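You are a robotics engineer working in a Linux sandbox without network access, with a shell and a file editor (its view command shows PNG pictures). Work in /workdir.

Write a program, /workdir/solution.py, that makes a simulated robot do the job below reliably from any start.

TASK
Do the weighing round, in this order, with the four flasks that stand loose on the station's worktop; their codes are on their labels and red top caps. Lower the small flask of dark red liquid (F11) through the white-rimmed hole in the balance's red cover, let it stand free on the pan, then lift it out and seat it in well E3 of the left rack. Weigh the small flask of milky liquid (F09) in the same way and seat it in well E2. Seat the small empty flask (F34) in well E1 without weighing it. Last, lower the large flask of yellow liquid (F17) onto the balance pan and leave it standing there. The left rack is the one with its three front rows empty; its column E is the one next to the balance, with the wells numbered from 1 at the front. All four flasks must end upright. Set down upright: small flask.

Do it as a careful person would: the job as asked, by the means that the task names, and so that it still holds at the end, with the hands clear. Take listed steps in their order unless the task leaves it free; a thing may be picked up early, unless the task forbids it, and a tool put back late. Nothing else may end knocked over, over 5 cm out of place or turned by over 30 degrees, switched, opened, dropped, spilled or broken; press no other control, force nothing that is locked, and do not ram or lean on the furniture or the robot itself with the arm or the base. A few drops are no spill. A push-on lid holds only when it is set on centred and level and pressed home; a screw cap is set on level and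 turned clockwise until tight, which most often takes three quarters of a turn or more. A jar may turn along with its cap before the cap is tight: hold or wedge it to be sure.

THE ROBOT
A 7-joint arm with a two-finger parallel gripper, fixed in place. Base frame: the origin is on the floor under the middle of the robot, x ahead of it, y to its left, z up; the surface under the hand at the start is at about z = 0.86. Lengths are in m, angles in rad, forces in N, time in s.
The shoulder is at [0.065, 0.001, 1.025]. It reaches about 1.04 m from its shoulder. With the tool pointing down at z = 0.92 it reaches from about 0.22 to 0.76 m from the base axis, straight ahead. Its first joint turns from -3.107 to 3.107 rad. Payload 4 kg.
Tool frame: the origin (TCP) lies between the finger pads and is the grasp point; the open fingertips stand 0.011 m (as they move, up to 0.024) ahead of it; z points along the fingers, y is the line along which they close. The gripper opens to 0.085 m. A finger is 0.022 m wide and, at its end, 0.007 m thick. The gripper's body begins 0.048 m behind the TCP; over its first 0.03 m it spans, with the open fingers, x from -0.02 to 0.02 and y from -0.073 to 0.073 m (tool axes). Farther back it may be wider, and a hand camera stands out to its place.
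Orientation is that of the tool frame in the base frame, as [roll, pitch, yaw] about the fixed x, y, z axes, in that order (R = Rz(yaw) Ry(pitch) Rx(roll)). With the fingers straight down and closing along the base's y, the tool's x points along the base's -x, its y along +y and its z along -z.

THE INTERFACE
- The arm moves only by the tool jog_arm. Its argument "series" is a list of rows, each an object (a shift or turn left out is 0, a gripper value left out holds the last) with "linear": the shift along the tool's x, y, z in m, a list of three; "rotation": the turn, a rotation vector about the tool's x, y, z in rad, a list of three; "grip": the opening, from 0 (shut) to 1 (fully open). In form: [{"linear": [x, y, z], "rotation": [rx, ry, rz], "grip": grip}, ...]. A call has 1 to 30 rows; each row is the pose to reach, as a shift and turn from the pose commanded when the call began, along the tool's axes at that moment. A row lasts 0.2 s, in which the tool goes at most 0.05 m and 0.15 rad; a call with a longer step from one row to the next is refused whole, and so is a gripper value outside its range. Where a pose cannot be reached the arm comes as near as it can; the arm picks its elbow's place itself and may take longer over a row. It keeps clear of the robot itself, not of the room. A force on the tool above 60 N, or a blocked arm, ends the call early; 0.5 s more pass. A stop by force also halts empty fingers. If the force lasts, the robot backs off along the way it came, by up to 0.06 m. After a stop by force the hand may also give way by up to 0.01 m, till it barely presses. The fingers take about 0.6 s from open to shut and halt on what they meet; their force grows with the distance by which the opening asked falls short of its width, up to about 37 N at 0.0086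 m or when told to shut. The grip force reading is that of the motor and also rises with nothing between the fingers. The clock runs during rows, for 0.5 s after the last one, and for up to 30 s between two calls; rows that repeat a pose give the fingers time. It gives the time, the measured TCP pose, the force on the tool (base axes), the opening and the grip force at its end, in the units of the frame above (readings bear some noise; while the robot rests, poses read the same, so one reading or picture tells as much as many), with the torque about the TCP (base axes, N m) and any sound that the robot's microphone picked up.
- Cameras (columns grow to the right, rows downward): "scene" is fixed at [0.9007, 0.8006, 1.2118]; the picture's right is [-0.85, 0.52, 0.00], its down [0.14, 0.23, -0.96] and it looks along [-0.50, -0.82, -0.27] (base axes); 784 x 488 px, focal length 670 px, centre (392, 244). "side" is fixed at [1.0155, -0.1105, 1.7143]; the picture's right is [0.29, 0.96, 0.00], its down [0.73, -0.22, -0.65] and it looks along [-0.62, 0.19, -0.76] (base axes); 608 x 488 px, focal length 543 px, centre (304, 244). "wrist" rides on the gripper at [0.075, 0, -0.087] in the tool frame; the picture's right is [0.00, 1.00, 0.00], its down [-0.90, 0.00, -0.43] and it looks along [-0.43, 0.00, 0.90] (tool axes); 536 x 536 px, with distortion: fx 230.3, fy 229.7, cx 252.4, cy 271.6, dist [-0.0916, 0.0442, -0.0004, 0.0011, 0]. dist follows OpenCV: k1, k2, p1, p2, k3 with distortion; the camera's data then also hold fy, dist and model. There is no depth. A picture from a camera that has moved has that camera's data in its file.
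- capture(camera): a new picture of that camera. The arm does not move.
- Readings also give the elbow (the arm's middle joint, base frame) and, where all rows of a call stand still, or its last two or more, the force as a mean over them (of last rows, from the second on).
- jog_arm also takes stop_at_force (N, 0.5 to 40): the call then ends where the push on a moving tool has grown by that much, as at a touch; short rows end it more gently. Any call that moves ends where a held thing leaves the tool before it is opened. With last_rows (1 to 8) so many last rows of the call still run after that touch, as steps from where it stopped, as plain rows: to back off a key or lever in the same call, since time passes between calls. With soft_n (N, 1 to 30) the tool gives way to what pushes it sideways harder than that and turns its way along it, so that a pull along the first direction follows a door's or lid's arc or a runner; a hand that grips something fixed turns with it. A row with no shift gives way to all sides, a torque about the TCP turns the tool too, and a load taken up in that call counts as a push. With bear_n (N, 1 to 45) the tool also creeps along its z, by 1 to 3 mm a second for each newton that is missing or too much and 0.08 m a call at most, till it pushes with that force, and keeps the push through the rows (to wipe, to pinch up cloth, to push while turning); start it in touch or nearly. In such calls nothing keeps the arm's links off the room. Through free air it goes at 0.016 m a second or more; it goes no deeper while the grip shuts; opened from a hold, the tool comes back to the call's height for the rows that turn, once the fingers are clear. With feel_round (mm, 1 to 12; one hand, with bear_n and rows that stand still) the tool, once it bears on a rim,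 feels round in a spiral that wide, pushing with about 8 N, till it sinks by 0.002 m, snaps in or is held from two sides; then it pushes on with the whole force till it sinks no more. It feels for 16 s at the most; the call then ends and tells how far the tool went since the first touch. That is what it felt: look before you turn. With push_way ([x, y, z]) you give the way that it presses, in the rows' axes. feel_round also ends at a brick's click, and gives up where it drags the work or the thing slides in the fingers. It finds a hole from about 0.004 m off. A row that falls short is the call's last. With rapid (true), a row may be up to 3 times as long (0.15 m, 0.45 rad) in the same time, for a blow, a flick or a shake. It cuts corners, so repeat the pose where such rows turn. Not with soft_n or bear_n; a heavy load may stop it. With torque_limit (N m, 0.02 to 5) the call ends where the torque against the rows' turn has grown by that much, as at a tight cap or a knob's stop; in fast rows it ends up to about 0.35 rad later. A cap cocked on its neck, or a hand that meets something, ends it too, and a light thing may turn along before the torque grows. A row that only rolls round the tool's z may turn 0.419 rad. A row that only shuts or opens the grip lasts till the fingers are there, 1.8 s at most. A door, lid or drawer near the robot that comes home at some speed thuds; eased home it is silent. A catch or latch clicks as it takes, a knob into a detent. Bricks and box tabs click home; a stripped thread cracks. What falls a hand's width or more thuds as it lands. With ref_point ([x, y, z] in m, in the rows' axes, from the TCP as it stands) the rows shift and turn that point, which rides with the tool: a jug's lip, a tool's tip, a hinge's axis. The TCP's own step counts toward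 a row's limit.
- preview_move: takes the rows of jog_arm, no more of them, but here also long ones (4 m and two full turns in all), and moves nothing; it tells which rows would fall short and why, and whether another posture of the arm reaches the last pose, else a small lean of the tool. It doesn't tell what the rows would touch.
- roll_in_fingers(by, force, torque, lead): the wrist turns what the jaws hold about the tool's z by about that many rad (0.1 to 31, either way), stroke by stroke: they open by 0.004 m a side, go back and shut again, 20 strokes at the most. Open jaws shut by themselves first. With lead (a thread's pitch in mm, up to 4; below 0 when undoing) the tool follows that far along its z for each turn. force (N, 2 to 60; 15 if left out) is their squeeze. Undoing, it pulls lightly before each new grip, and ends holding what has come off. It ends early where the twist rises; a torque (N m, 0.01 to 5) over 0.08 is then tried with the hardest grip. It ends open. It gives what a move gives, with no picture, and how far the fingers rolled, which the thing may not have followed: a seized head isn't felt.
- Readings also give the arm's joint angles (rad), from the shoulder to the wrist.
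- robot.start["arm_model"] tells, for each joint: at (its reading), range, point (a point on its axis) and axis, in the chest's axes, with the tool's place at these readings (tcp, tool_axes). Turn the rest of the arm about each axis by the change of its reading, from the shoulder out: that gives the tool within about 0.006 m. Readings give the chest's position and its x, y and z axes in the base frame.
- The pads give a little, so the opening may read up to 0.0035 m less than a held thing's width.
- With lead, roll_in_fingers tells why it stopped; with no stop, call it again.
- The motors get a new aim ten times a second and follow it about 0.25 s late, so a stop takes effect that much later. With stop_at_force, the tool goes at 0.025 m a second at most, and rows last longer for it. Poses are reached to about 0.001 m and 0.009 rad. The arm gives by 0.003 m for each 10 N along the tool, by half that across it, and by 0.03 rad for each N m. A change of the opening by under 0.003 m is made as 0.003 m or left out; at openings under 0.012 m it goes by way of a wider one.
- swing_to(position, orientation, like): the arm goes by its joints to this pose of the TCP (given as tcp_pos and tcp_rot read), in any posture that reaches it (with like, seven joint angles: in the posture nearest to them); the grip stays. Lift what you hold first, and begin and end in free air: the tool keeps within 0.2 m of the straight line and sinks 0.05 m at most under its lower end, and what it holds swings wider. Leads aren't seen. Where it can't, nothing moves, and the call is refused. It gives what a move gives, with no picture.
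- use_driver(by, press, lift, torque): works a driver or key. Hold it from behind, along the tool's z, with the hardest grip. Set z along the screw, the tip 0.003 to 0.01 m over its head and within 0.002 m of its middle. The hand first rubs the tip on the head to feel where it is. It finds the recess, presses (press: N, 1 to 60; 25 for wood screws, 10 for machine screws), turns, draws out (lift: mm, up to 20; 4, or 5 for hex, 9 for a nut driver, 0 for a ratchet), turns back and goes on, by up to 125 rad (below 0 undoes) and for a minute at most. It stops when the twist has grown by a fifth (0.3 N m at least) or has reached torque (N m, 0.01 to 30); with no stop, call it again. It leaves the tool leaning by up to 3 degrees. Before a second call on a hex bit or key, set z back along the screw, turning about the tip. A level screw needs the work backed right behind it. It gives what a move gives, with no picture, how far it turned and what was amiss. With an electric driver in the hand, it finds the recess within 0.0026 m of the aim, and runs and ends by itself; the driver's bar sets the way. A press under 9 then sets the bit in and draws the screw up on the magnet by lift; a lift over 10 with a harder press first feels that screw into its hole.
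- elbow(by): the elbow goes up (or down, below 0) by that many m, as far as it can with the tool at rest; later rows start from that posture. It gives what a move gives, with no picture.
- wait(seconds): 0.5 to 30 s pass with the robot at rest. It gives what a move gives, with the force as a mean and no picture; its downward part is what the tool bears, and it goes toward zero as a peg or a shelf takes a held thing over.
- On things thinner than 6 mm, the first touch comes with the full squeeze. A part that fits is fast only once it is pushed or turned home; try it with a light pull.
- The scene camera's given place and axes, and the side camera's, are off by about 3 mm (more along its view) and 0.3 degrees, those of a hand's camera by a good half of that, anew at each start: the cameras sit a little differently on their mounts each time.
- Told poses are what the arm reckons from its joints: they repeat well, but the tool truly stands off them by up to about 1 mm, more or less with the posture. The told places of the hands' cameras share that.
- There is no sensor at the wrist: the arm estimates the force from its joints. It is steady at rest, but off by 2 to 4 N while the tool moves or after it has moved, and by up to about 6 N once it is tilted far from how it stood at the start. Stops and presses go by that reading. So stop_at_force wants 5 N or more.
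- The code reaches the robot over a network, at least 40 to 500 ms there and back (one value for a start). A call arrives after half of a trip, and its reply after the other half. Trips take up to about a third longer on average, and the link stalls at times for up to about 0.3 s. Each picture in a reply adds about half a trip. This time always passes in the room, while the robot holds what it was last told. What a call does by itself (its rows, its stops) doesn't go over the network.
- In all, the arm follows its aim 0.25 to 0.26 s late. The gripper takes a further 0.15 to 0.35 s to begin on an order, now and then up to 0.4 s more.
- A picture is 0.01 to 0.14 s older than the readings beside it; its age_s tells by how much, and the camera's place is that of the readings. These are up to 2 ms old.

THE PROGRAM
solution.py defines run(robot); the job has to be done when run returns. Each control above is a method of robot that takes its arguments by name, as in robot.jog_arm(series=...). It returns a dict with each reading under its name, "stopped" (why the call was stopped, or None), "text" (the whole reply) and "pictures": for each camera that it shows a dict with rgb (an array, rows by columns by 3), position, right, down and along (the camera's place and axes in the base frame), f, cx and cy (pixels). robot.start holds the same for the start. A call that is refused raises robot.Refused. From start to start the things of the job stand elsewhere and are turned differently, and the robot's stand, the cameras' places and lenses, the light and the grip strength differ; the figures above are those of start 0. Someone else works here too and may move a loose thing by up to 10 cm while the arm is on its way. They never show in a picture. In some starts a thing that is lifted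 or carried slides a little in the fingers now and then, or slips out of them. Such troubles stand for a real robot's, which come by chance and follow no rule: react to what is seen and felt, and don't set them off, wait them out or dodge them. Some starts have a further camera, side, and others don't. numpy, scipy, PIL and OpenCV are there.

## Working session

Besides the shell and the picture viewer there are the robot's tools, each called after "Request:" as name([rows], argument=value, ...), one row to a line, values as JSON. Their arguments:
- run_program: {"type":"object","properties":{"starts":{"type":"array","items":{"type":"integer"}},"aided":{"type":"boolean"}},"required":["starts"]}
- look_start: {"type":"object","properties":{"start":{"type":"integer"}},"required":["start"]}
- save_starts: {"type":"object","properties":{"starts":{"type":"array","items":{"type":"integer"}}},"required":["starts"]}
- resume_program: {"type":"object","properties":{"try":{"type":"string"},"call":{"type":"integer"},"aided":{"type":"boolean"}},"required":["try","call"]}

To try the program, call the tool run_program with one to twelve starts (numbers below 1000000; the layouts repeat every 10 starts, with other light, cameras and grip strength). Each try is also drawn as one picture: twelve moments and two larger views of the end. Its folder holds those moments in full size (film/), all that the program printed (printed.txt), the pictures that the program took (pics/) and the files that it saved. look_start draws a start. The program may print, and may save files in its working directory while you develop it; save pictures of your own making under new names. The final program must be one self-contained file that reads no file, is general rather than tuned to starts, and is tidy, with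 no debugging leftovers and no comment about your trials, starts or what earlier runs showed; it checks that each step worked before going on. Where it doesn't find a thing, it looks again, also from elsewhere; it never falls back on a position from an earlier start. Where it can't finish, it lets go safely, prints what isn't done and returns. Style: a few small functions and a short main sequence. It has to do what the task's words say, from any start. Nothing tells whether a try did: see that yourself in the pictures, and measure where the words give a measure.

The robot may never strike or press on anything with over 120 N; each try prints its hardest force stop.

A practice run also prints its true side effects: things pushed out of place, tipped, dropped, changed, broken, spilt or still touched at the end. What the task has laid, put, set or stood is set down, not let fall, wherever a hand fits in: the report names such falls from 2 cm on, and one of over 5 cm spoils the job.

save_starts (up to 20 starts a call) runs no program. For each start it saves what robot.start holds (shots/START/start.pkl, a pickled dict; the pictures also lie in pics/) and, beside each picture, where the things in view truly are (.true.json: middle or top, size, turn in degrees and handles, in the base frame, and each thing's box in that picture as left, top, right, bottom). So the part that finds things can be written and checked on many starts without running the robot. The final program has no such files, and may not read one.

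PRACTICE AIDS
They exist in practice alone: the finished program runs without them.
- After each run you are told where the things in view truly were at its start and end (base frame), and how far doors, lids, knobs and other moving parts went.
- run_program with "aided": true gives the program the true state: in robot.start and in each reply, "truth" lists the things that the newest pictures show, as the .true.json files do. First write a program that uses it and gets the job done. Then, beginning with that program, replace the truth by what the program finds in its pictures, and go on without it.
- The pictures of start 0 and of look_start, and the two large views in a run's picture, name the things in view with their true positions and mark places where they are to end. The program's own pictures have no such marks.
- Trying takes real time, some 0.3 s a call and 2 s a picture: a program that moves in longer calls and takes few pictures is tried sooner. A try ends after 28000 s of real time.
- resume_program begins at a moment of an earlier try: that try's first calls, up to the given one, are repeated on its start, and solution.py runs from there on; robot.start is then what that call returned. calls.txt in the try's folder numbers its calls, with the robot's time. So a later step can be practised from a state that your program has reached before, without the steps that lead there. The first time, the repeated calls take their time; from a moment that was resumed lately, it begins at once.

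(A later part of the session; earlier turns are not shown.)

Request:
run_program(starts=[6,4], aided=true)

```text
start 6: the program crashed; ended at 47 s after 19 calls; force stops 0; side effects: none; picture: runs/004_start6/film.png
truly, at the start (base frame, m): small fermentation flask middle [0.276, -0.069, 0.939], turned -39.0 degrees; balance pan top [0.7, -0.01, 0.961], turned -90.0 degrees; left rack well E3 top [0.72, 0.282, 0.893], turned -90.0 degrees; small fermentation flask middle [0.373, -0.135, 0.939], turned -2.0 degrees; left rack well E2 top [0.631, 0.282, 0.893], turned -90.0 degrees; small fermentation flask middle [0.432, 0.353, 0.939], turned 124.0 degrees; left rack well E1 top [0.542, 0.282, 0.893], turned -90.0 degrees; large fermentation flask middle [0.296, 0.177, 0.939], turned 37.0 degrees; vent cap middle [0.289, 0.186, 1.082], turned 37.0 degrees; airlock middle [0.289, 0.186, 1.044], turned 37.0 degrees; vent cap middle [0.423, 0.347, 1.076], turned 124.0 degrees; airlock middle [0.423, 0.347, 1.041], turned 124.0 degrees; vent cap middle [0.283, -0.06, 1.077], turned -39.0 degrees; airlock middle [0.283, -0.06, 1.041], turned -39.0 degrees; vent cap middle [0.373, -0.124, 1.082], turned -2.0 degrees; airlock middle [0.373, -0.124, 1.044], turned -2.0 degrees
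truly, at the end (base frame, m): small fermentation flask middle [0.276, -0.069, 0.939], turned -39.0 degrees; balance pan top [0.7, -0.01, 0.961], turned -90.0 degrees; left rack well E3 top [0.72, 0.282, 0.893], turned -90.0 degrees; small fermentation flask middle [0.373, -0.135, 0.939], turned -2.0 degrees; left rack well E2 top [0.631, 0.282, 0.893], turned -90.0 degrees; small fermentation flask middle [0.432, 0.353, 0.939], turned 124.0 degrees; left rack well E1 top [0.542, 0.282, 0.893], turned -90.0 degrees; large fermentation flask middle [0.296, 0.177, 0.939], turned 37.0 degrees; vent cap middle [0.283, -0.06, 1.077], turned -39.0 degrees; vent cap middle [0.289, 0.186, 1.082], turned 37.0 degrees; airlock middle [0.283, -0.06, 1.041], turned -39.0 degrees; vent cap middle [0.373, -0.124, 1.082], turned -2.0 degrees; airlock middle [0.289, 0.186, 1.044], turned 37.0 degrees; airlock middle [0.373, -0.124, 1.044], turned -2.0 degrees; vent cap middle [0.423, 0.347, 1.076], turned 124.0 degrees; airlock middle [0.423, 0.347, 1.041], turned 124.0 degrees
truly, parts that move: balance power key slides from 0 (shut) to 2 (open) mm: -0 at the start, -0 to -0 on the way, -0 at the end; balance test key slides from 0 (shut) to 2 (open) mm: -0 at the start, -0 to -0 on the way, -0 at the end; balance tare key slides from 0 (shut) to 2 (open) mm: -0 at the start, -0 to -0 on the way, -0 at the end; balance log key slides from 0 (shut) to 2 (open) mm: -0 at the start, -0 to -0 on the way, -0 at the end
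wall 09:42:37 68
Traceback (most recent call last):
  File "solution.py", line 780, in run
    try: _run(_Proxy(robot))
         ~~~~^^^^^^^^^^^^^^^
  File "solution.py", line 789, in _run
    arm.travel(hand_pose([0.7, 0, 1.21], np.sign(h) * 0.4, GRIP_DIP), 1.297)
    ~~~~~~~~~~^^^^^^^^^^^^^^^^^^^^^^^^^^^^^^^^^^^^^^^^^^^^^^^^^^^^^^^^^^^^^^
  File "solution.py", line 475, in travel
    raise Trouble("the arm does not reach")
<run_path>.Trouble: the arm does not reach

start 4: the program ran to its end; ended at 71 s after 22 calls; force stops 0; side effects: none; picture: runs/004_start4/film.png
truly, at the start (base frame, m): small fermentation flask middle [0.203, -0.174, 0.939], turned -176.0 degrees; small fermentation flask middle [0.092, -0.393, 0.939], turned 5.0 degrees; small fermentation flask middle [0.493, -0.05, 0.939], turned -20.0 degrees; large fermentation flask middle [0.411, -0.125, 0.939], turned 33.0 degrees; vent cap middle [0.405, -0.115, 1.082], turned 33.0 degrees; vent cap middle [0.204, -0.185, 1.077], turned -176.0 degrees; airlock middle [0.405, -0.115, 1.044], turned 33.0 degrees; airlock middle [0.204, -0.185, 1.041], turned -176.0 degrees; balance power key middle [0.426, -0.328, 0.928], slid to -0.0 (shut 0.0, open 0.002); balance tare key middle [0.445, -0.304, 0.916], slid to -0.0 (shut 0.0, open 0.002); vent cap middle [0.496, -0.04, 1.076], turned -20.0 degrees; balance test key middle [0.312, -0.441, 0.928], slid to -0.0 (shut 0.0, open 0.002); vent cap middle [0.091, -0.382, 1.082], turned 5.0 degrees; airlock middle [0.496, -0.04, 1.041], turned -20.0 degrees; airlock middle [0.091, -0.382, 1.044], turned 5.0 degrees; balance log key middle [0.29, -0.459, 0.916], slid to -0.0 (shut 0.0, open 0.002)
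truly, at the end (base frame, m): small fermentation flask middle [0.203, -0.174, 0.939], turned -176.0 degrees; small fermentation flask middle [0.092, -0.393, 0.939], turned 5.0 degrees; small fermentation flask middle [0.493, -0.05, 0.939], turned -20.0 degrees; large fermentation flask middle [0.411, -0.125, 0.939], turned 33.0 degrees; vent cap middle [0.496, -0.04, 1.076], turned -20.0 degrees; airlock middle [0.496, -0.04, 1.041], turned -20.0 degrees; vent cap middle [0.898, -0.246, 1.113], turned 64.0 degrees; vent cap middle [0.961, -0.184, 1.11], turned 63.0 degrees; vent cap middle [0.405, -0.115, 1.082], turned 33.0 degrees; airlock middle [0.898, -0.246, 1.076], turned 64.0 degrees; airlock middle [0.961, -0.184, 1.074], turned 63.0 degrees; vent cap middle [1.023, -0.121, 1.113], turned 68.0 degrees; airlock middle [0.405, -0.115, 1.044], turned 33.0 degrees; airlock middle [1.023, -0.121, 1.076], turned 68.0 degrees; small fermentation flask middle [0.908, -0.251, 0.972], turned 64.0 degrees; small fermentation flask middle [0.971, -0.189, 0.972], turned 63.0 degrees
truly, parts that move: balance power key slides from 0 (shut) to 2 (open) mm: -0 at the start, -0 to -0 on the way, -0 at the end; balance tare key slides from 0 (shut) to 2 (open) mm: -0 at the start, -0 to -0 on the way, -0 at the end; balance test key slides from 0 (shut) to 2 (open) mm: -0 at the start, -0 to -0 on the way, -0 at the end; balance log key slides from 0 (shut) to 2 (open) mm: -0 at the start, -0 to -0 on the way, -0 at the end
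{'stopped': None, 'text': 'every row is in reach', 'every row is in reach': '', 'truth': [{'name': 'small fermentation flask', 'centre': [0.203, -0.174, 0.939], 'size': [0.058, 0.08, 0.159], 'yaw': -176.0, 'tilt': 0, 'foot_top_z': [0.86, 1.019]}, {'name': 'balance pan', 'top': [0.488, -0.502, 0.961], 'size': [0.086, 0.086], 'yaw': -135.0}, {'name': 'small fermentation flask', 'centre': [0.092, -0.393, 0.939], 'size': [0.058, 0.08, 0.159], 'yaw': 5.0, 'tilt': 0, 'foot_top_z': [0.86, 1.019]}, {'name': 'small fermentation flask', 'centre': [0.493, -0.05, 0.939], 'size': [0.058, 0.08, 0.159], 'yaw': -20.0, 'tilt': 0, 'foot_top_z': [0.86, 1.019]}, {'name': 'left rack well E1', 'top': [0.583, -0.184, 0.893], 'size': [0.08, 0.08], 'yaw': -135.0}, {'name': 'large fermentation flask', 'centre': [0.411, -0.125, 0.939], 'size': [0.075, 0.097, 0.159], 'yaw': 33.0, 'tilt': 0, 'foot_top_z': [0.86, 1.019]}, {'name': 'vent cap', 'centre': [0.496, -0.04, 1.076], 'size': [0.032, 0.032, 0.022], 'yaw': -20.0, 'tilt': 0, 'foot_top_z': [1.065, 1.087]}, {'name': 'airlock', 'centre': [0.496, -0.04, 1.041], 'size': [0.044, 0.044, 0.083], 'yaw': -20.0, 'tilt': 0, 'foot_top_z': [0.999, 1.082]}, {'name': 'vent cap', 'centre': [0.405, -0.115, 1.082], 'size': [0.032, 0.032, 0.022], 'yaw': 33.0, 'tilt': 0, 'foot_top_z': [1.071, 1.093]}, {'name': 'airlock', 'centre': [0.898, -0.246, 1.076], 'size': [0.044, 0.044, 0.087], 'yaw': 64.0, 'tilt': 0, 'foot_top_z': [1.032, 1.119]}, {'name': 'airlock', 'centre': [0.405, -0.115, 1.044], 'size': [0.044, 0.044, 0.089], 'yaw': 33.0, 'tilt': 0, 'foot_top_z': [0.999, 1.088]}, {'name': 'small fermentation flask', 'centre': [0.908, -0.251, 0.972], 'size': [0.058, 0.08, 0.159], 'yaw': 64.0, 'tilt': 0, 'foot_top_z': [0.893, 1.052]}, {'name': 'small fermentation flask',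 'centre': [0.971, -0.189, 0.972], 'size': [0.058, 0.08, 0.159], 'yaw': 63.0, 'tilt': 0, 'foot_top_z': [0.893, 1.052]}, {'name': 'airlock', 'centre': [0.96, -0.31, 1.076], 'size': [0.044, 0.044, 0.087], 'yaw': 58.0, 'tilt': 0, 'foot_top_z': [1.032, 1.12]}, {'name': 'vent cap', 'centre': [0.897, -0.373, 1.116], 'size': [0.032, 0.032, 0.022], 'yaw': 59.0, 'tilt': 0, 'foot_top_z': [1.105, 1.127]}, {'name': 'airlock', 'centre': [0.897, -0.373, 1.077], 'size': [0.044, 0.044, 0.09], 'yaw': 59.0, 'tilt': 0, 'foot_top_z': [1.032, 1.122]}], 'pictures': {}}
wall 09:42:37 92
```

```bash
cd /workdir && cat build.sh && cat src/10_head.py src/20_view.py && cat runs/004_start6/log.txt | cut -c1-260
```

```text
#!/bin/bash
cd /workdir; cat src/*.py > clean.py
if [ "$1" = clean ]; then cp clean.py solution.py; else cat clean.py dev/tail.py $2 > solution.py; fi
python3 -c "import solution" && wc -l solution.py
"""Weighing round: F11 and F09 by way of the balance into the rack, F34 into the rack, F17 onto the pan.

The hand camera finds the station and reads the codes on the top caps. Each flask is taken by its
screw cap with the hand slanted, so that the camera looks down on the code all the while.
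"""
from contextlib import suppress
from dataclasses import dataclass
from functools import lru_cache

import cv2
import numpy as np
from scipy.ndimage import gaussian_filter1d, map_coordinates
from scipy.optimize import least_squares
from scipy.spatial.transform import Rotation

# The station, in its own frame: origin under the balance's hole, x to the back, y to the left.
WORKTOP_Z, WELL_FLOOR_Z, RING_Z, PAN_Z, RIM_Z = 0.86, 0.893, 0.948, 0.961, 1.022
WORKTOP_FRONT, RACK_FRONT, WORKTOP_HALF = -0.50, -0.243, 0.80
RIM_HALF, RING_RADIUS, WELL_PITCH = 0.0513, 0.0442, 0.089
WELL_E1, RIGHT_WELL_A1 = np.array([-0.158, 0.292]), np.array([-0.158, -0.267])

# A flask, from its foot up.
PORT_HEIGHT, GRIP_HEIGHT, FLASK_HEIGHT = 0.09, 0.149, 0.23
BODY_RADIUS = {"F11": 0.029, "F09": 0.029, "F34": 0.029, "F17": 0.0375}
PORT_STANDOFF = 0.014
SURE_MATCH = 0.9

# How far the fingers point below level, and the open hand as balls (x, y, z, radius) in the tool frame.
GRIP_DIP, HOVER_DIP, SURVEY_DIP = np.radians([35, 50, 70])
HAND = np.array([(0, side * y, z, radius) for side in (-1, 1) for y, z, radius in
                 [(0.047, 0, 0.016), (0.05, -0.025, 0.018), (0.055, -0.05, 0.022), (0.052, -0.075, 0.024)]]
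                + [(0, 0, -back, 0.046) for back in np.arange(0.11, 0.33, 0.03)])
HOVER_HEIGHT = FLASK_HEIGHT + 0.05

# Heights of a carried flask's foot: over every other flask, and over the balance's cover.
HIGH_CARRY_Z, LOW_CARRY_Z = WELL_FLOOR_Z + FLASK_HEIGHT + 0.025, RIM_Z + 0.035

# Outlines of the caps' lettering, in 0.1 mm from each letter's origin.
GLYPHS = {
    "F": ["0,0 0,93 69,93 69,78 21,78 21,49 67,49 67,34 21,34 21,0"],
    "0": ["31,94 17,88 9,76 5,60 5,33 10,15 17,5 31,-1 45,-1 58,5 66,17 70,35 70,60 66,77 58,88 45,94",
          "37,80 47,74 51,56 50,27 46,17 38,13 29,18 24,35 25,66 29,75"],
    "1": ["8,0 8,14 31,14 31,76 9,63 9,78 32,93 50,93 50,14 71,14 71,0"],
    "3": ["29,94 18,90 10,83 5,69 23,67 29,76 37,79 46,75 49,68 47,60 41,56 28,55 28,40 45,37 50,30 50,22 "
          "46,16 38,14 28,17 22,27 3,26 9,9 17,3 29,-1 47,-1 61,4 70,17 70,34 66,41 55,48 66,58 68,73 63,85 "
          "57,90 45,94"],
    "4": ["44,0 44,19 2,19 2,33 41,93 62,93 62,33 74,33 74,19 62,19 62,0", "44,33 44,73 19,33"],
    "7": ["6,93 6,78 51,78 36,55 25,28 21,0 40,0 44,28 54,53 70,78 70,93"],
    "9": ["44,94 30,94 19,91 11,84 5,72 6,51 16,37 29,33 42,35 51,41 49,24 41,14 32,13 25,22 7,20 14,5 "
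          "28,-1 44,-1 56,5 63,13 70,30 70,60 67,75 58,89", "36,80 47,74 50,61 47,52 38,47 28,50 24,62 27,75"],
}


class Trouble(Exception):
    """The job cannot go on."""


class Slipped(Exception):
    """The flask has left the fingers."""


def wrap(angle):
    return (angle + np.pi) % (2 * np.pi) - np.pi


def level(angle):
    """Level unit vector(s) at that azimuth."""
    return np.stack([np.cos(angle), np.sin(angle), np.zeros_like(angle)], axis=-1)


def turn(rotvec):
    return Rotation.from_rotvec(rotvec).as_matrix()


def frame(axes, origin):
    return np.vstack([np.column_stack([axes, origin]), [0, 0, 0, 1]])


def at_height(point, z):
    return np.array([point[0], point[1], z])


def apart(a, b):
    """Level distance of two points."""
    return np.hypot(a[0] - b[0], a[1] - b[1])


def grid(xs, ys, z):
    """Points of a level plane; rows go with x, columns with y."""
    return np.stack(np.broadcast_arrays(xs[:, None], ys[None, :], z), axis=-1)


class View:
    """A picture of the hand camera. mount corrects its told place (3 values) and axes (3 values)."""

    def __init__(self, picture, mount):
        self.lens = picture
        self.told = frame(np.column_stack([picture[key] for key in ("right", "down", "along")]), picture["position"])
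        self.rgb = rgb = np.asarray(picture["rgb"], np.float32)
        self.white = np.ascontiguousarray(rgb[..., 1])
        self.red = (rgb[..., 0] - rgb[..., 1:].max(axis=-1)) / (rgb[..., 0] + 40)
        self.remount(mount)

    def remount(self, mount):
        pose = self.told @ frame(turn(mount[3:]), mount[:3])
        self.position, self.axes = pose[:3, 3], pose[:3, :3]

    def project(self, points):
        local = (points - self.position) @ self.axes
        depth = np.maximum(local[..., 2], 1e-3)
        x, y = np.clip(local[..., 0] / depth, -3, 3), np.clip(local[..., 1] / depth, -3, 3)
        k1, k2, p1, p2, k3 = self.lens.get("dist", np.zeros(5))
        r2 = x * x + y * y
        radial = 1 + r2 * (k1 + r2 * (k2 + r2 * k3))
        u = x * radial + 2 * p1 * x * y + p2 * (r2 + 2 * x * x)
        v = y * radial + 2 * p2 * x * y + p1 * (r2 + 2 * y * y)
        return np.stack([self.lens["cx"] - 0.5 + self.lens["f"] * u,
                         self.lens["cy"] - 0.5 + self.lens.get("fy", self.lens["f"]) * v], axis=-1)

    def sample(self, image, points):
        """What the image shows at a 2-d array of points; 0 outside the picture."""
        return cv2.remap(image, self.project(points).astype(np.float32), None, cv2.INTER_LINEAR)

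    def past_hand(self):
        """Mask of the part of the picture that the open hand leaves free."""
        rows, columns = np.indices(self.red.shape)
        x, y = (columns - self.lens["cx"]) / self.lens["f"], (rows - self.lens["cy"]) / self.lens["f"]
        return ((y < 0.13) | ((y < 0.6) & (np.abs(x) < 0.32))).astype(np.float32)
#1 jog_arm w2 1 t 1.3 [0.3317, 0.1775, 1.2134] F [0.0, -0.1, 0.2] gap 0.0852 0.0 q [ 0.6  0.  -0.   1.3  0.   1.8  2.6] el [0.08 0.01 1.44]  
#2 swing_to w9 0 t 9.5 [0.3389, -0.2348, 1.3102] F [1.1, -2.9, 1.2] gap 0.0852 0.1 q [-0.5 -0.   0.2  1.1  0.   1.7 -0. ] el [0.04 0.   1.44]  
#3 capture w2 [ 0.3697 -0.2618  1.417 ] []
#4 jog_arm w2 10 t 12.2 [0.4255, 0.0014, 1.3108] F [1.0, -1.4, 0.7] gap 0.0852 0.1 q [-0.2 -0.  -0.2  1.1 -0.   1.7  0. ] el [ 0.05 -0.    1.44]  
#5 capture w2 [0.4658 0.0001 1.4179] []
#6 jog_arm w2 10 t 14.9 [0.3391, 0.2371, 1.3103] F [1.2, -2.1, -0.7] gap 0.0852 0.0 q [ 0.2 -0.  -0.5  1.1 -0.   1.7  0. ] el [ 0.05 -0.01  1.44]  
#7 capture w2 [0.3704 0.2625 1.4173] []
    fit_station (array([ 0.6992, -0.012 ,  0.0001]), array([ 0.0002,  0.0006,  0.0002, -0.0033,  0.0008, -0.0001]), 0.6)
    best_heading 55
#8 jog_arm w4 11 t 20.1 [0.5404, 0.282, 1.1733] F [1.2, -1.8, -0.3] gap 0.0852 0.0 q [-0.   0.2 -0.4  1.5 -0.4  0.9  0.7] el [ 0.14 -0.01  1.44]  
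#9 capture w2 [0.5412 0.2816 1.2879] []
    best_heading 25
#10 jog_arm w3 13 t 23.7 [0.6984, -0.0096, 1.1715] F [0.1, -2.6, 0.5] gap 0.0852 0.0 q [-0.4  0.4 -0.2  1.2 -0.3  1.   0.7] el [ 0.21 -0.06  1.42]  
#11 capture w2 [ 0.6993 -0.0103  1.286 ] []
    fit_station (array([ 0.6999, -0.0121, -0.0003]), array([ 0.    ,  0.0006, -0.0001, -0.0025,  0.001 ,  0.0005]), 0.69)
    spot_caps F09 [ 0.3726 -0.1246  1.0896] 0.962
    spot_caps F11 [ 0.2839 -0.0607  1.0893] 0.965
    spot_caps F17 [0.2887 0.1837 1.0899] 0.966 F34 [0.423  0.3444 1.0911] 0.968
#12 jog_arm w12 26 t 35.9 [0.2704, 0.0236, 1.1713] F [1.8, -2.4, -1.7] gap 0.0852 0.2 q [ 1.1 -0.  -0.1  1.9  0.7  1.9 -2.3] el [ 0.06 -0.01  1.44]  
#13 jog_arm w6 6 t 41.1 [0.2704, 0.0201, 1.2974] F [1.3, -3.6, -2.0] gap 0.0852 0.0 q [-0.5 -0.2 -1.2  1.5  0.7  2.  -1.7] el [-0.04  0.04  1.43]  
#14 jog_arm w2 18 t 42.1 [0.2706, 0.02, 1.2968] F [1.4, -1.5, -1.2] gap 0.0852 0.0 q [-0.5 -0.2 -1.2  1.5  0.7  2.  -1.7] el [-0.04  0.04  1.43]  {'out of reach, approached as far as the arm can': "row 2 (row 2: the arm would meet the robot's body; short by 0.
#15 elbow w1 0 t 43.0 [0.2706, 0.0199, 1.2967] F [1.4, -1.5, -1.2] gap 0.0852 0.0 q [-0.5 -0.2 -1.2  1.5  0.7  2.  -1.7] el [-0.04  0.04  1.43]  
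#16 jog_arm w2 18 t 43.9 [0.2706, 0.0199, 1.2967] F [1.4, -1.5, -1.2] gap 0.0852 0.1 q [-0.5 -0.2 -1.2  1.5  0.7  2.  -1.7] el [-0.04  0.04  1.43]  {'out of reach, approached as far as the arm can': "row 2 (row 2: the arm would meet the robot's body; short by 
#17 elbow w1 0 t 44.8 [0.2706, 0.0199, 1.2967] F [1.3, -1.4, -1.2] gap 0.0852 0.1 q [-0.5 -0.2 -1.2  1.5  0.7  2.  -1.7] el [-0.04  0.04  1.43]  
#18 jog_arm w2 18 t 45.8 [0.2706, 0.0199, 1.2967] F [1.4, -1.5, -1.2] gap 0.0852 0.1 q [-0.5 -0.2 -1.2  1.5  0.7  2.  -1.7] el [-0.04  0.04  1.43]  {'out of reach, approached as far as the arm can': "row 2 (row 2: the arm would meet the robot's body; short by 
#19 elbow w1 0 t 46.7 [0.2706, 0.0199, 1.2967] F [1.4, -1.5, -1.2] gap 0.0852 0.0 q [-0.5 -0.2 -1.2  1.5  0.7  2.  -1.7] el [-0.04  0.04  1.43]  
```

```bash
cd /workdir && cat src/40_arm.py src/50_job.py
```

```text
def hand_pose(point, heading, dip):
    """The tool at a point, its fingers along an azimuth and dipped below level, the camera on top."""
    return frame(turn([0, 0, heading]) @ turn([0, np.pi / 2 + dip, 0]) @ turn([0, 0, np.pi]), point)


def heading_of(pose):
    return np.arctan2(pose[0, 1], -pose[1, 1])


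def lifted(pose, height):
    return frame(pose[:3, :3], at_height(pose[:3, 3], max(pose[2, 3], height)))


def step_between(a, b):
    """Shift and turn from pose a to pose b, along a's axes."""
    step = np.linalg.solve(a, b)
    return step[:3, 3], Rotation.from_matrix(step[:3, :3]).as_rotvec()


def line(a, b, stride=0.03):
    """Poses along the straight way from a to b, a left out."""
    shift, spin = step_between(a, b)
    count = int(max(np.linalg.norm(shift) / stride, np.linalg.norm(spin) / 0.12)) + 1
    return [a @ frame(turn(spin * k / count), shift * k / count) for k in range(1, count + 1)]


class Arm:
    """The robot's controls in terms of tool poses in the base frame."""

    def __init__(self, robot):
        self.robot, self.mount = robot, np.zeros(6)
        self.read(robot.start)
        self.tool_in_camera = np.linalg.solve(View(robot.start["pictures"]["wrist"], self.mount).told, self.pose)
        model = robot.start["arm_model"]
        joints = np.array(model["point"])
        self.shoulder = np.add(robot.start["chest position"], at_height(joints[0], joints[1, 2]))
        self.links = np.linalg.norm(np.diff([*joints[1::2], model["tcp"]], axis=0), axis=1)

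    def read(self, reply):
        self.pose = frame(Rotation.from_euler("xyz", reply["tcp_rot"]).as_matrix(), reply["tcp_pos"])
        self.gap, self.elbow_z = reply["finger_gap"], reply["elbow"][2]
        return not reply["stopped"]

    def look(self):
        view = View(self.robot.capture(camera="wrist")["pictures"]["wrist"], self.mount)
        self.pose = view.told @ self.tool_in_camera
        return view

    def grip(self, opening):
        self.read(self.robot.jog_arm(series=[{"grip": opening}] * 2))

    def wait(self, seconds):
        self.read(self.robot.wait(seconds=seconds))

    def is_at(self, pose, within):
        shift, spin = step_between(self.pose, pose)
        return np.linalg.norm(shift) < within and np.linalg.norm(spin) < 8 * within

    def follow(self, poses, **options):
        """Goes through the poses; False if the robot stopped on the way."""
        for first in range(0, len(poses), 30):
            part = poses[first:first + 30]
            if first and not self.is_at(poses[first - 1], 0.008):
                break
            rows = [dict(zip(("linear", "rotation"), np.array(step_between(self.pose, pose)).tolist())) for pose in part]
            if not self.read(self.robot.jog_arm(series=rows, **options)):
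                return False
        return True

    def wrist(self, pose):
        return pose[:3, 3] - self.links[2] * pose[:3, 2] - self.shoulder

    def posture(self, pose):
        """The joint angles that give a pose with the elbow at its highest."""
        upper, fore, _ = self.links
        wrist = self.wrist(pose)
        bearing, distance = np.arctan2(wrist[1], wrist[0]), np.linalg.norm(wrist)
        bend = np.arccos(np.clip((distance ** 2 - upper ** 2 - fore ** 2) / (2 * upper * fore), -1, 1))
        lean = np.arccos(wrist[2] / distance) - np.arctan2(fore * np.sin(bend), upper + fore * np.cos(bend))
        forearm = Rotation.from_euler("ZY", [bearing, lean + bend])
        roll, pitch, spin = (forearm.inv() * Rotation.from_matrix(pose[:3, :3])).as_euler("ZYZ")
        return np.array([bearing, lean, 0, bend, -roll, pitch, wrap(np.pi - spin)])

    def strain(self, pose):
        """How far a pose takes the joints out of the range in which they move easily."""
        angles = self.posture(pose)
        easy = np.clip(angles, [-1.7, -0.1, 0, 0.7, -2.3, 0.6, -2.6], [1.2, 0.9, 0, 2.25, 2.3, 1.85, 2.6])
        return np.sum(((angles - easy) / [0.2, 0.1, 1, 0.12, 0.2, 0.2, 0.15]) ** 2)

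    def arc(self, a, b):
        """Poses from a to b that take the wrist round the shoulder, never across it."""
        def polar(pose):
            x, y, z = self.wrist(pose)
            return np.array([np.arctan2(y, x), np.hypot(x, y), z, wrap(heading_of(pose) - np.arctan2(y, x))])

        def between(share):
            bearing, radius, z, offset = polar(a) + share * (polar(b) - polar(a))
            axes = turn([0, 0, bearing + offset]) @ first @ turn(share * tilt)
            return frame(axes, self.shoulder + radius * level(bearing) + [0, 0, z] + self.links[2] * axes[:, 2])

        first, last = (turn([0, 0, -heading_of(pose)]) @ pose[:3, :3] for pose in (a, b))
        tilt = Rotation.from_matrix(first.T @ last).as_rotvec()
        probes = [between(share) for share in np.linspace(0, 1, 21)]
        sizes = np.linalg.norm([step_between(*pair) for pair in zip(probes, probes[1:])], axis=-1)
        count = int(20 * (sizes / [0.035, 0.12]).max()) + 1
        return [between(k / count) for k in range(1, count + 1)]

    def travel(self, goal, height):
        """Up to a height of the tool, round to over the goal and down to it; False if stopped on the way."""
        for _ in range(3):
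            up, over = lifted(self.pose, height), lifted(goal, height)
            if not self.follow(line(self.pose, up) + self.arc(up, over) + line(over, goal)):
                return False
            sag = self.shoulder[2] + self.links[0] * np.cos(self.posture(self.pose)[1]) - self.elbow_z
            if sag > 0.05 or not self.is_at(goal, 0.01):
                self.read(self.robot.elbow(by=float(max(sag, 0.02))))
            if self.is_at(goal, 0.01):
                return True
        raise Trouble("the arm does not reach")

    def swing(self, goal):
        """Goes to a pose by the joints, ending with the elbow up."""
        return self.read(self.robot.swing_to(position=goal[:3, 3].tolist(), like=self.posture(goal).tolist(),
                                             orientation=Rotation.from_matrix(goal[:3, :3]).as_euler("xyz").tolist()))

    def survey_pose(self, bearing):
        return hand_pose(at_height(self.shoulder + 0.365 * level(bearing), WORKTOP_Z + 0.45), bearing, SURVEY_DIP)


def room(balls, obstacles):
    """The least gap between balls that come straight down and the obstacles."""
    offsets = balls[:, None, :3] - obstacles[None, :, :3]
    offsets[..., 2] = np.maximum(offsets[..., 2], 0)
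    return np.min(np.linalg.norm(offsets, axis=-1) - balls[:, None, 3] - obstacles[None, :, 3], initial=1.0)


class Hold:
    """A flask between the fingers, followed by the code on its cap."""

    def __init__(self, arm, flask, cap):
        self.arm, self.code, self.came_from = arm, flask.code, flask.foot
        self.flask_in_cap = np.linalg.solve(frame(cap.axes, cap.top), flask.pose)
        self.cap_in_tool = np.linalg.solve(arm.pose, frame(cap.axes, cap.top))

    def flask(self, tool):
        return Flask(self.code, tool @ self.cap_in_tool @ self.flask_in_cap)

    def tool_for(self, foot, heading):
        """The tool pose that holds the flask upright with its foot at a point."""
        usual = hand_pose(np.zeros(3), heading, GRIP_DIP)
        flask = self.flask(usual)
        righting = Rotation.align_vectors([0, 0, 1], flask.pose[:3, 2])[0].as_matrix()
        return frame(righting @ usual[:3, :3], foot - righting @ flask.foot)

    def check(self):
        """Sees how the flask hangs now."""
        if self.arm.gap < 0.02:
            raise Slipped
        view = self.arm.look()
        guess = self.arm.pose @ self.cap_in_tool
        cap = fit_cap(view, Cap(self.code, guess[:3, 3], guess[:3, :3]), may_lean=True)
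        for sunk in np.arange(0, 0.06, 0.008):
            if cap.match < 0.95:
                others = spot_caps(view, guess[:3, 3] - [0, 0, sunk], 0.03, [self.code])
                cap = max([cap] + [fit_cap(view, other, may_lean=True) for other in others], key=lambda c: c.match)
        if cap.match > SURE_MATCH:
            self.cap_in_tool = np.linalg.solve(self.arm.pose, frame(cap.axes, cap.top))
        return self.flask(self.arm.pose)


class Bench:
    """What is known of the station and its flasks, and the handling of them."""

    def __init__(self, arm):
        self.arm, self.station, self.hold = arm, None, None
        self.flasks, self.fresh = {}, set()

    def look_from(self, pose):
        if not self.arm.is_at(pose, 0.005) and not self.arm.travel(pose, WELL_FLOOR_Z + HOVER_HEIGHT):
            raise Trouble("something is in the arm's way")
        return self.arm.look()

    def find_station(self):
        arm, views = self.arm, []
        arm.follow(line(arm.pose, lifted(arm.pose, WORKTOP_Z + 0.35)))
        if not arm.swing(arm.survey_pose(-0.7)):
            raise Trouble("something is in the arm's way")
        for bearings, aside in (((-0.7, 0.0, 0.7), 0.0), ((1.2, -1.3), 0.06), ((-0.35, 0.35), -0.06)):
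            surveys = [self.look_from(arm.survey_pose(bearing)) for bearing in bearings]
            views += surveys
            self.station, _, share = fit_station(views, rough_station(views))
            if share < 0.25:
                continue
            for name in ("E1", "pan"):
                below = at_height(self.station.seat(name), WELL_FLOOR_Z) + aside * level(self.station.yaw + np.pi / 2)
                heading = self.best_heading(below + [0, 0, GRIP_HEIGHT + 0.05])
                views.append(self.look_from(hand_pose(below + [0, 0, HOVER_HEIGHT], heading, HOVER_DIP)))
            self.station, arm.mount, share = fit_station(views, self.station)
            if share > 0.5:
                for view in surveys:
                    self.note_flasks(view)
                return
        raise Trouble("the balance and the left rack were not found")

    def note_flasks(self, view):
        """Enters the flasks that a picture shows standing on the worktop."""
        top = WORKTOP_Z + FLASK_HEIGHT
        for cap in spot_caps(view, at_height(view.position, top), view.position[2] - top):
            cap.top = view.position + (cap.top - view.position) * (top - view.position[2]) / (cap.top[2] - view.position[2])
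            if self.station.on_worktop(cap.top):
                self.enter(standing_flask(view, cap, WORKTOP_Z))

    def enter(self, flask):
        self.flasks = {code: other for code, other in self.flasks.items() if apart(other.foot, flask.foot) > 0.04}
        self.flasks[flask.code] = flask
        self.fresh = self.fresh & set(self.flasks) | {flask.code}
        return flask

    def survey(self, code):
        """Looks over the worktop until a flask and its neighbours have been seen where they are now."""
        def wanted():
            if code not in self.fresh:
                return [code]
            return [other for other in BODY_RADIUS if other not in self.fresh and (
                other not in self.flasks or (self.flasks[other].foot[2] == WORKTOP_Z
                                             and apart(self.flasks[other].foot, self.flasks[code].foot) < 0.35))]

        spare, tried = [0.35, 1.05, 0.7, 0.0, -0.35, -0.7, -1.05, -1.5, 1.3], set()
        while wanted() and spare:
            known = [other for other in wanted() if other in self.flasks and other not in tried]
            tried.update(known[:1])
            x, y, _ = self.flasks[known[0]].foot - self.arm.shoulder if known else level(spare.pop(0))
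            self.note_flasks(self.look_from(self.arm.survey_pose(np.clip(np.arctan2(y, x), -1.6, 1.3))))
        if code not in self.fresh:
            raise Trouble(f"{code} is not standing on the worktop")
        return self.flasks[code]

    def best_heading(self, grip_point, code=None, carry_z=LOW_CARRY_Z):
        """The azimuth that leaves the hand, and a held flask's side port, most room and suits the arm."""
        flasks = np.reshape([flask.balls() for flask in self.flasks.values() if flask.code != code], (-1, 4))
        obstacles = np.vstack([flasks, self.station.obstacles()])
        x, y, _ = grip_point - self.arm.shoulder

        def cost(heading):
            pose = hand_pose(grip_point, heading, GRIP_DIP)
            poses = [pose, hand_pose(at_height(grip_point, carry_z + GRIP_HEIGHT), heading, GRIP_DIP)]
            gap = room(carried(HAND, pose), obstacles)
            tight = 2000 * max(0, 0.045 - gap) ** 2 + 3000 * max(0, 0.006 - gap)
            if self.hold:
                tight += 6000 * max(0, 0.02 - room(self.hold.flask(pose).balls()[2:], flasks)) ** 2
            else:
                poses.append(hand_pose(grip_point + [0, 0, HOVER_HEIGHT - GRIP_HEIGHT], heading, HOVER_DIP))
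            detour = 0.2 * abs(wrap(heading - np.arctan2(y, x))) + 0.1 * abs(wrap(heading - heading_of(self.arm.pose)))
            return tight + sum(map(self.arm.strain, poses)) + detour

        heading = min(np.radians(np.arange(-180, 180, 5)), key=cost)
        if room(carried(HAND, hand_pose(grip_point, heading, GRIP_DIP)), obstacles) < 0:
            raise Trouble("there is no room for the hand")
        return heading

    def see_below(self, view, code, foot):
        """The flask, if the picture shows it standing near that place."""
        caps = [cap for cap in spot_caps(view, foot + [0, 0, FLASK_HEIGHT], 0.04) if cap.code == code]
        if caps and abs(caps[0].top[2] - foot[2] - FLASK_HEIGHT) < 0.012:
            return self.enter(standing_flask(view, caps[0], foot[2]))
        self.fresh.clear()
        return None

    def let_go(self, floor):
        """Opens the hand, lifts it straight off the flask and looks back down."""
        arm = self.arm
        if arm.gap < 0.08:
            arm.grip(1)
        self.hold = None
        if not arm.follow(line(arm.pose, lifted(arm.pose, floor + HOVER_HEIGHT))):
            raise Trouble("the hand is caught")
        return arm.look()

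    def take(self, flask, carry_z):
        """Grips a standing flask by its screw cap; False if it is not there any more."""
        arm, code, floor = self.arm, flask.code, flask.foot[2]
        heading = self.best_heading(flask.foot + [0, 0, GRIP_HEIGHT], code, carry_z)
        seen = self.see_below(self.look_from(hand_pose(flask.foot + [0, 0, HOVER_HEIGHT], heading, HOVER_DIP)), code, flask.foot)
        if seen is None or apart(seen.foot, flask.foot) > 0.012:
            self.fresh.clear()
            return False
        over, around = (hand_pose(seen.foot + [0, 0, z], heading, GRIP_DIP) for z in (FLASK_HEIGHT + 0.035, GRIP_HEIGHT))
        clear = arm.follow(line(arm.pose, over)) and arm.follow(line(arm.pose, around, 0.01), stop_at_force=10)
        for _ in range(3):
            view = arm.look()
            caps = spot_caps(view, seen.foot + [0, 0, FLASK_HEIGHT], 0.01, [code]) if clear else []
            if not caps or apart(caps[0].top, seen.foot) > 0.012:
                break
            seen.pose[:2, 3] = caps[0].top[:2]
            around = hand_pose(seen.foot + [0, 0, GRIP_HEIGHT], heading, GRIP_DIP)
            if not arm.is_at(around, 0.0025):
                clear = arm.follow(line(arm.pose, around))
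                continue
            hold = Hold(arm, seen, fit_cap(view, caps[0], may_lean=True))
            arm.grip(0)
            if not 0.038 < arm.gap < 0.048:
                break
            self.hold = hold
            return True
        self.let_go(floor)
        self.fresh.clear()
        return False

    def set_down(self, seat, carry_z):
        """Carries the held flask over a seat and lowers it until it stands."""
        arm, hold = self.arm, self.hold
        heading = self.best_heading(seat + [0, 0, GRIP_HEIGHT], hold.code, carry_z)
        over = seat + [0, 0, LOW_CARRY_Z - PAN_Z]
        if not arm.travel(hold.tool_for(over, heading), hold.tool_for(at_height(seat, carry_z), heading)[2, 3]):
            hold.check()
            raise Trouble("something is in the flask's way")
        flask, stops = hold.check(), 0
        for _ in range(10):
            height = flask.foot[2] - seat[2]
            lean = np.linalg.norm(flask.pose[:2, 2])
            if height < 0.003 and lean < 0.03 and apart(flask.foot, seat) < 0.005:
                return flask
            if stops == 2:
                arm.follow(line(arm.pose, hold.tool_for(over, heading), 0.01))
                stops = 0
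            elif apart(flask.foot, seat) > 0.003 or lean > 0.02:
                arm.follow(line(arm.pose, hold.tool_for(seat + [0, 0, max(height, 0.006)], heading), 0.005))
            else:
                near, home = (hold.tool_for(seat + [0, 0, z], heading) for z in (min(height, 0.008), -0.002))
                stops += not arm.follow(line(arm.pose, near, 0.01) + line(near, home, 0.0013), stop_at_force=6)
            flask = hold.check()
        raise Trouble(f"{hold.code} does not go down")

    def bring(self, code, name):
        """Stands a flask in a seat, wherever it is now, and sees that it is there."""
        seat, flask = self.station.seat(name), self.flasks.get(code)
        for _ in range(6):
            if flask is None or flask.foot[2] == WORKTOP_Z:
                flask = self.survey(code)
            carry_z = HIGH_CARRY_Z if flask.foot[2] == WORKTOP_Z else LOW_CARRY_Z
            if not self.take(flask, carry_z):
                flask = self.flasks.get(code)
                continue
            self.fresh.clear()
            try:
                stood = self.set_down(seat, carry_z)
                flask = self.see_below(self.let_go(seat[2]), code, seat)
                if flask:
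                    flask.pose[:3, :3] = stood.pose[:3, :3]
            except Slipped:
                print(f"{code} slipped out of the fingers")
                flask = self.find_slipped(code, [flask.foot, seat])
            if flask and flask.foot[2] == seat[2] and apart(flask.foot, seat) < 0.043 - BODY_RADIUS[code]:
                return
        raise Trouble(f"{code} could not be brought to its place")

    def find_slipped(self, code, places):
        """Looks for a flask that left the fingers over one of these places."""
        place = min(places, key=lambda place: apart(place, self.arm.pose[:3, 3]))
        return self.see_below(self.let_go(place[2]), code, place)

    def withdraw(self):
        """Puts back whatever the hand still holds and takes the hand away from the station."""
        if self.hold:
            floor = self.hold.came_from[2]
            with suppress(Slipped):
                self.set_down(self.hold.came_from, HIGH_CARRY_Z if floor == WORKTOP_Z else LOW_CARRY_Z)
            self.let_go(floor)
        x, y, _ = self.arm.wrist(self.arm.pose)
        self.arm.travel(self.arm.survey_pose(np.arctan2(y, x)), WELL_FLOOR_Z + HOVER_HEIGHT)


def run(robot):
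    steps = [("F11", "pan"), ("F11", "E3"), ("F09", "pan"), ("F09", "E2"), ("F34", "E1"), ("F17", "pan")]
    bench = Bench(Arm(robot))
    try:
        bench.find_station()
        while steps:
            bench.bring(*steps[0])
            if steps.pop(0)[1] == "pan":
                bench.arm.wait(1.0)
    except (Trouble, robot.Refused) as trouble:
        print(f"Stopped: {trouble}. Not done: " + ", ".join(f"{code} to {seat}" for code, seat in steps))
    try:
        bench.withdraw()
    except (Trouble, robot.Refused) as trouble:
        print(f"The hand could not be withdrawn: {trouble}")
```

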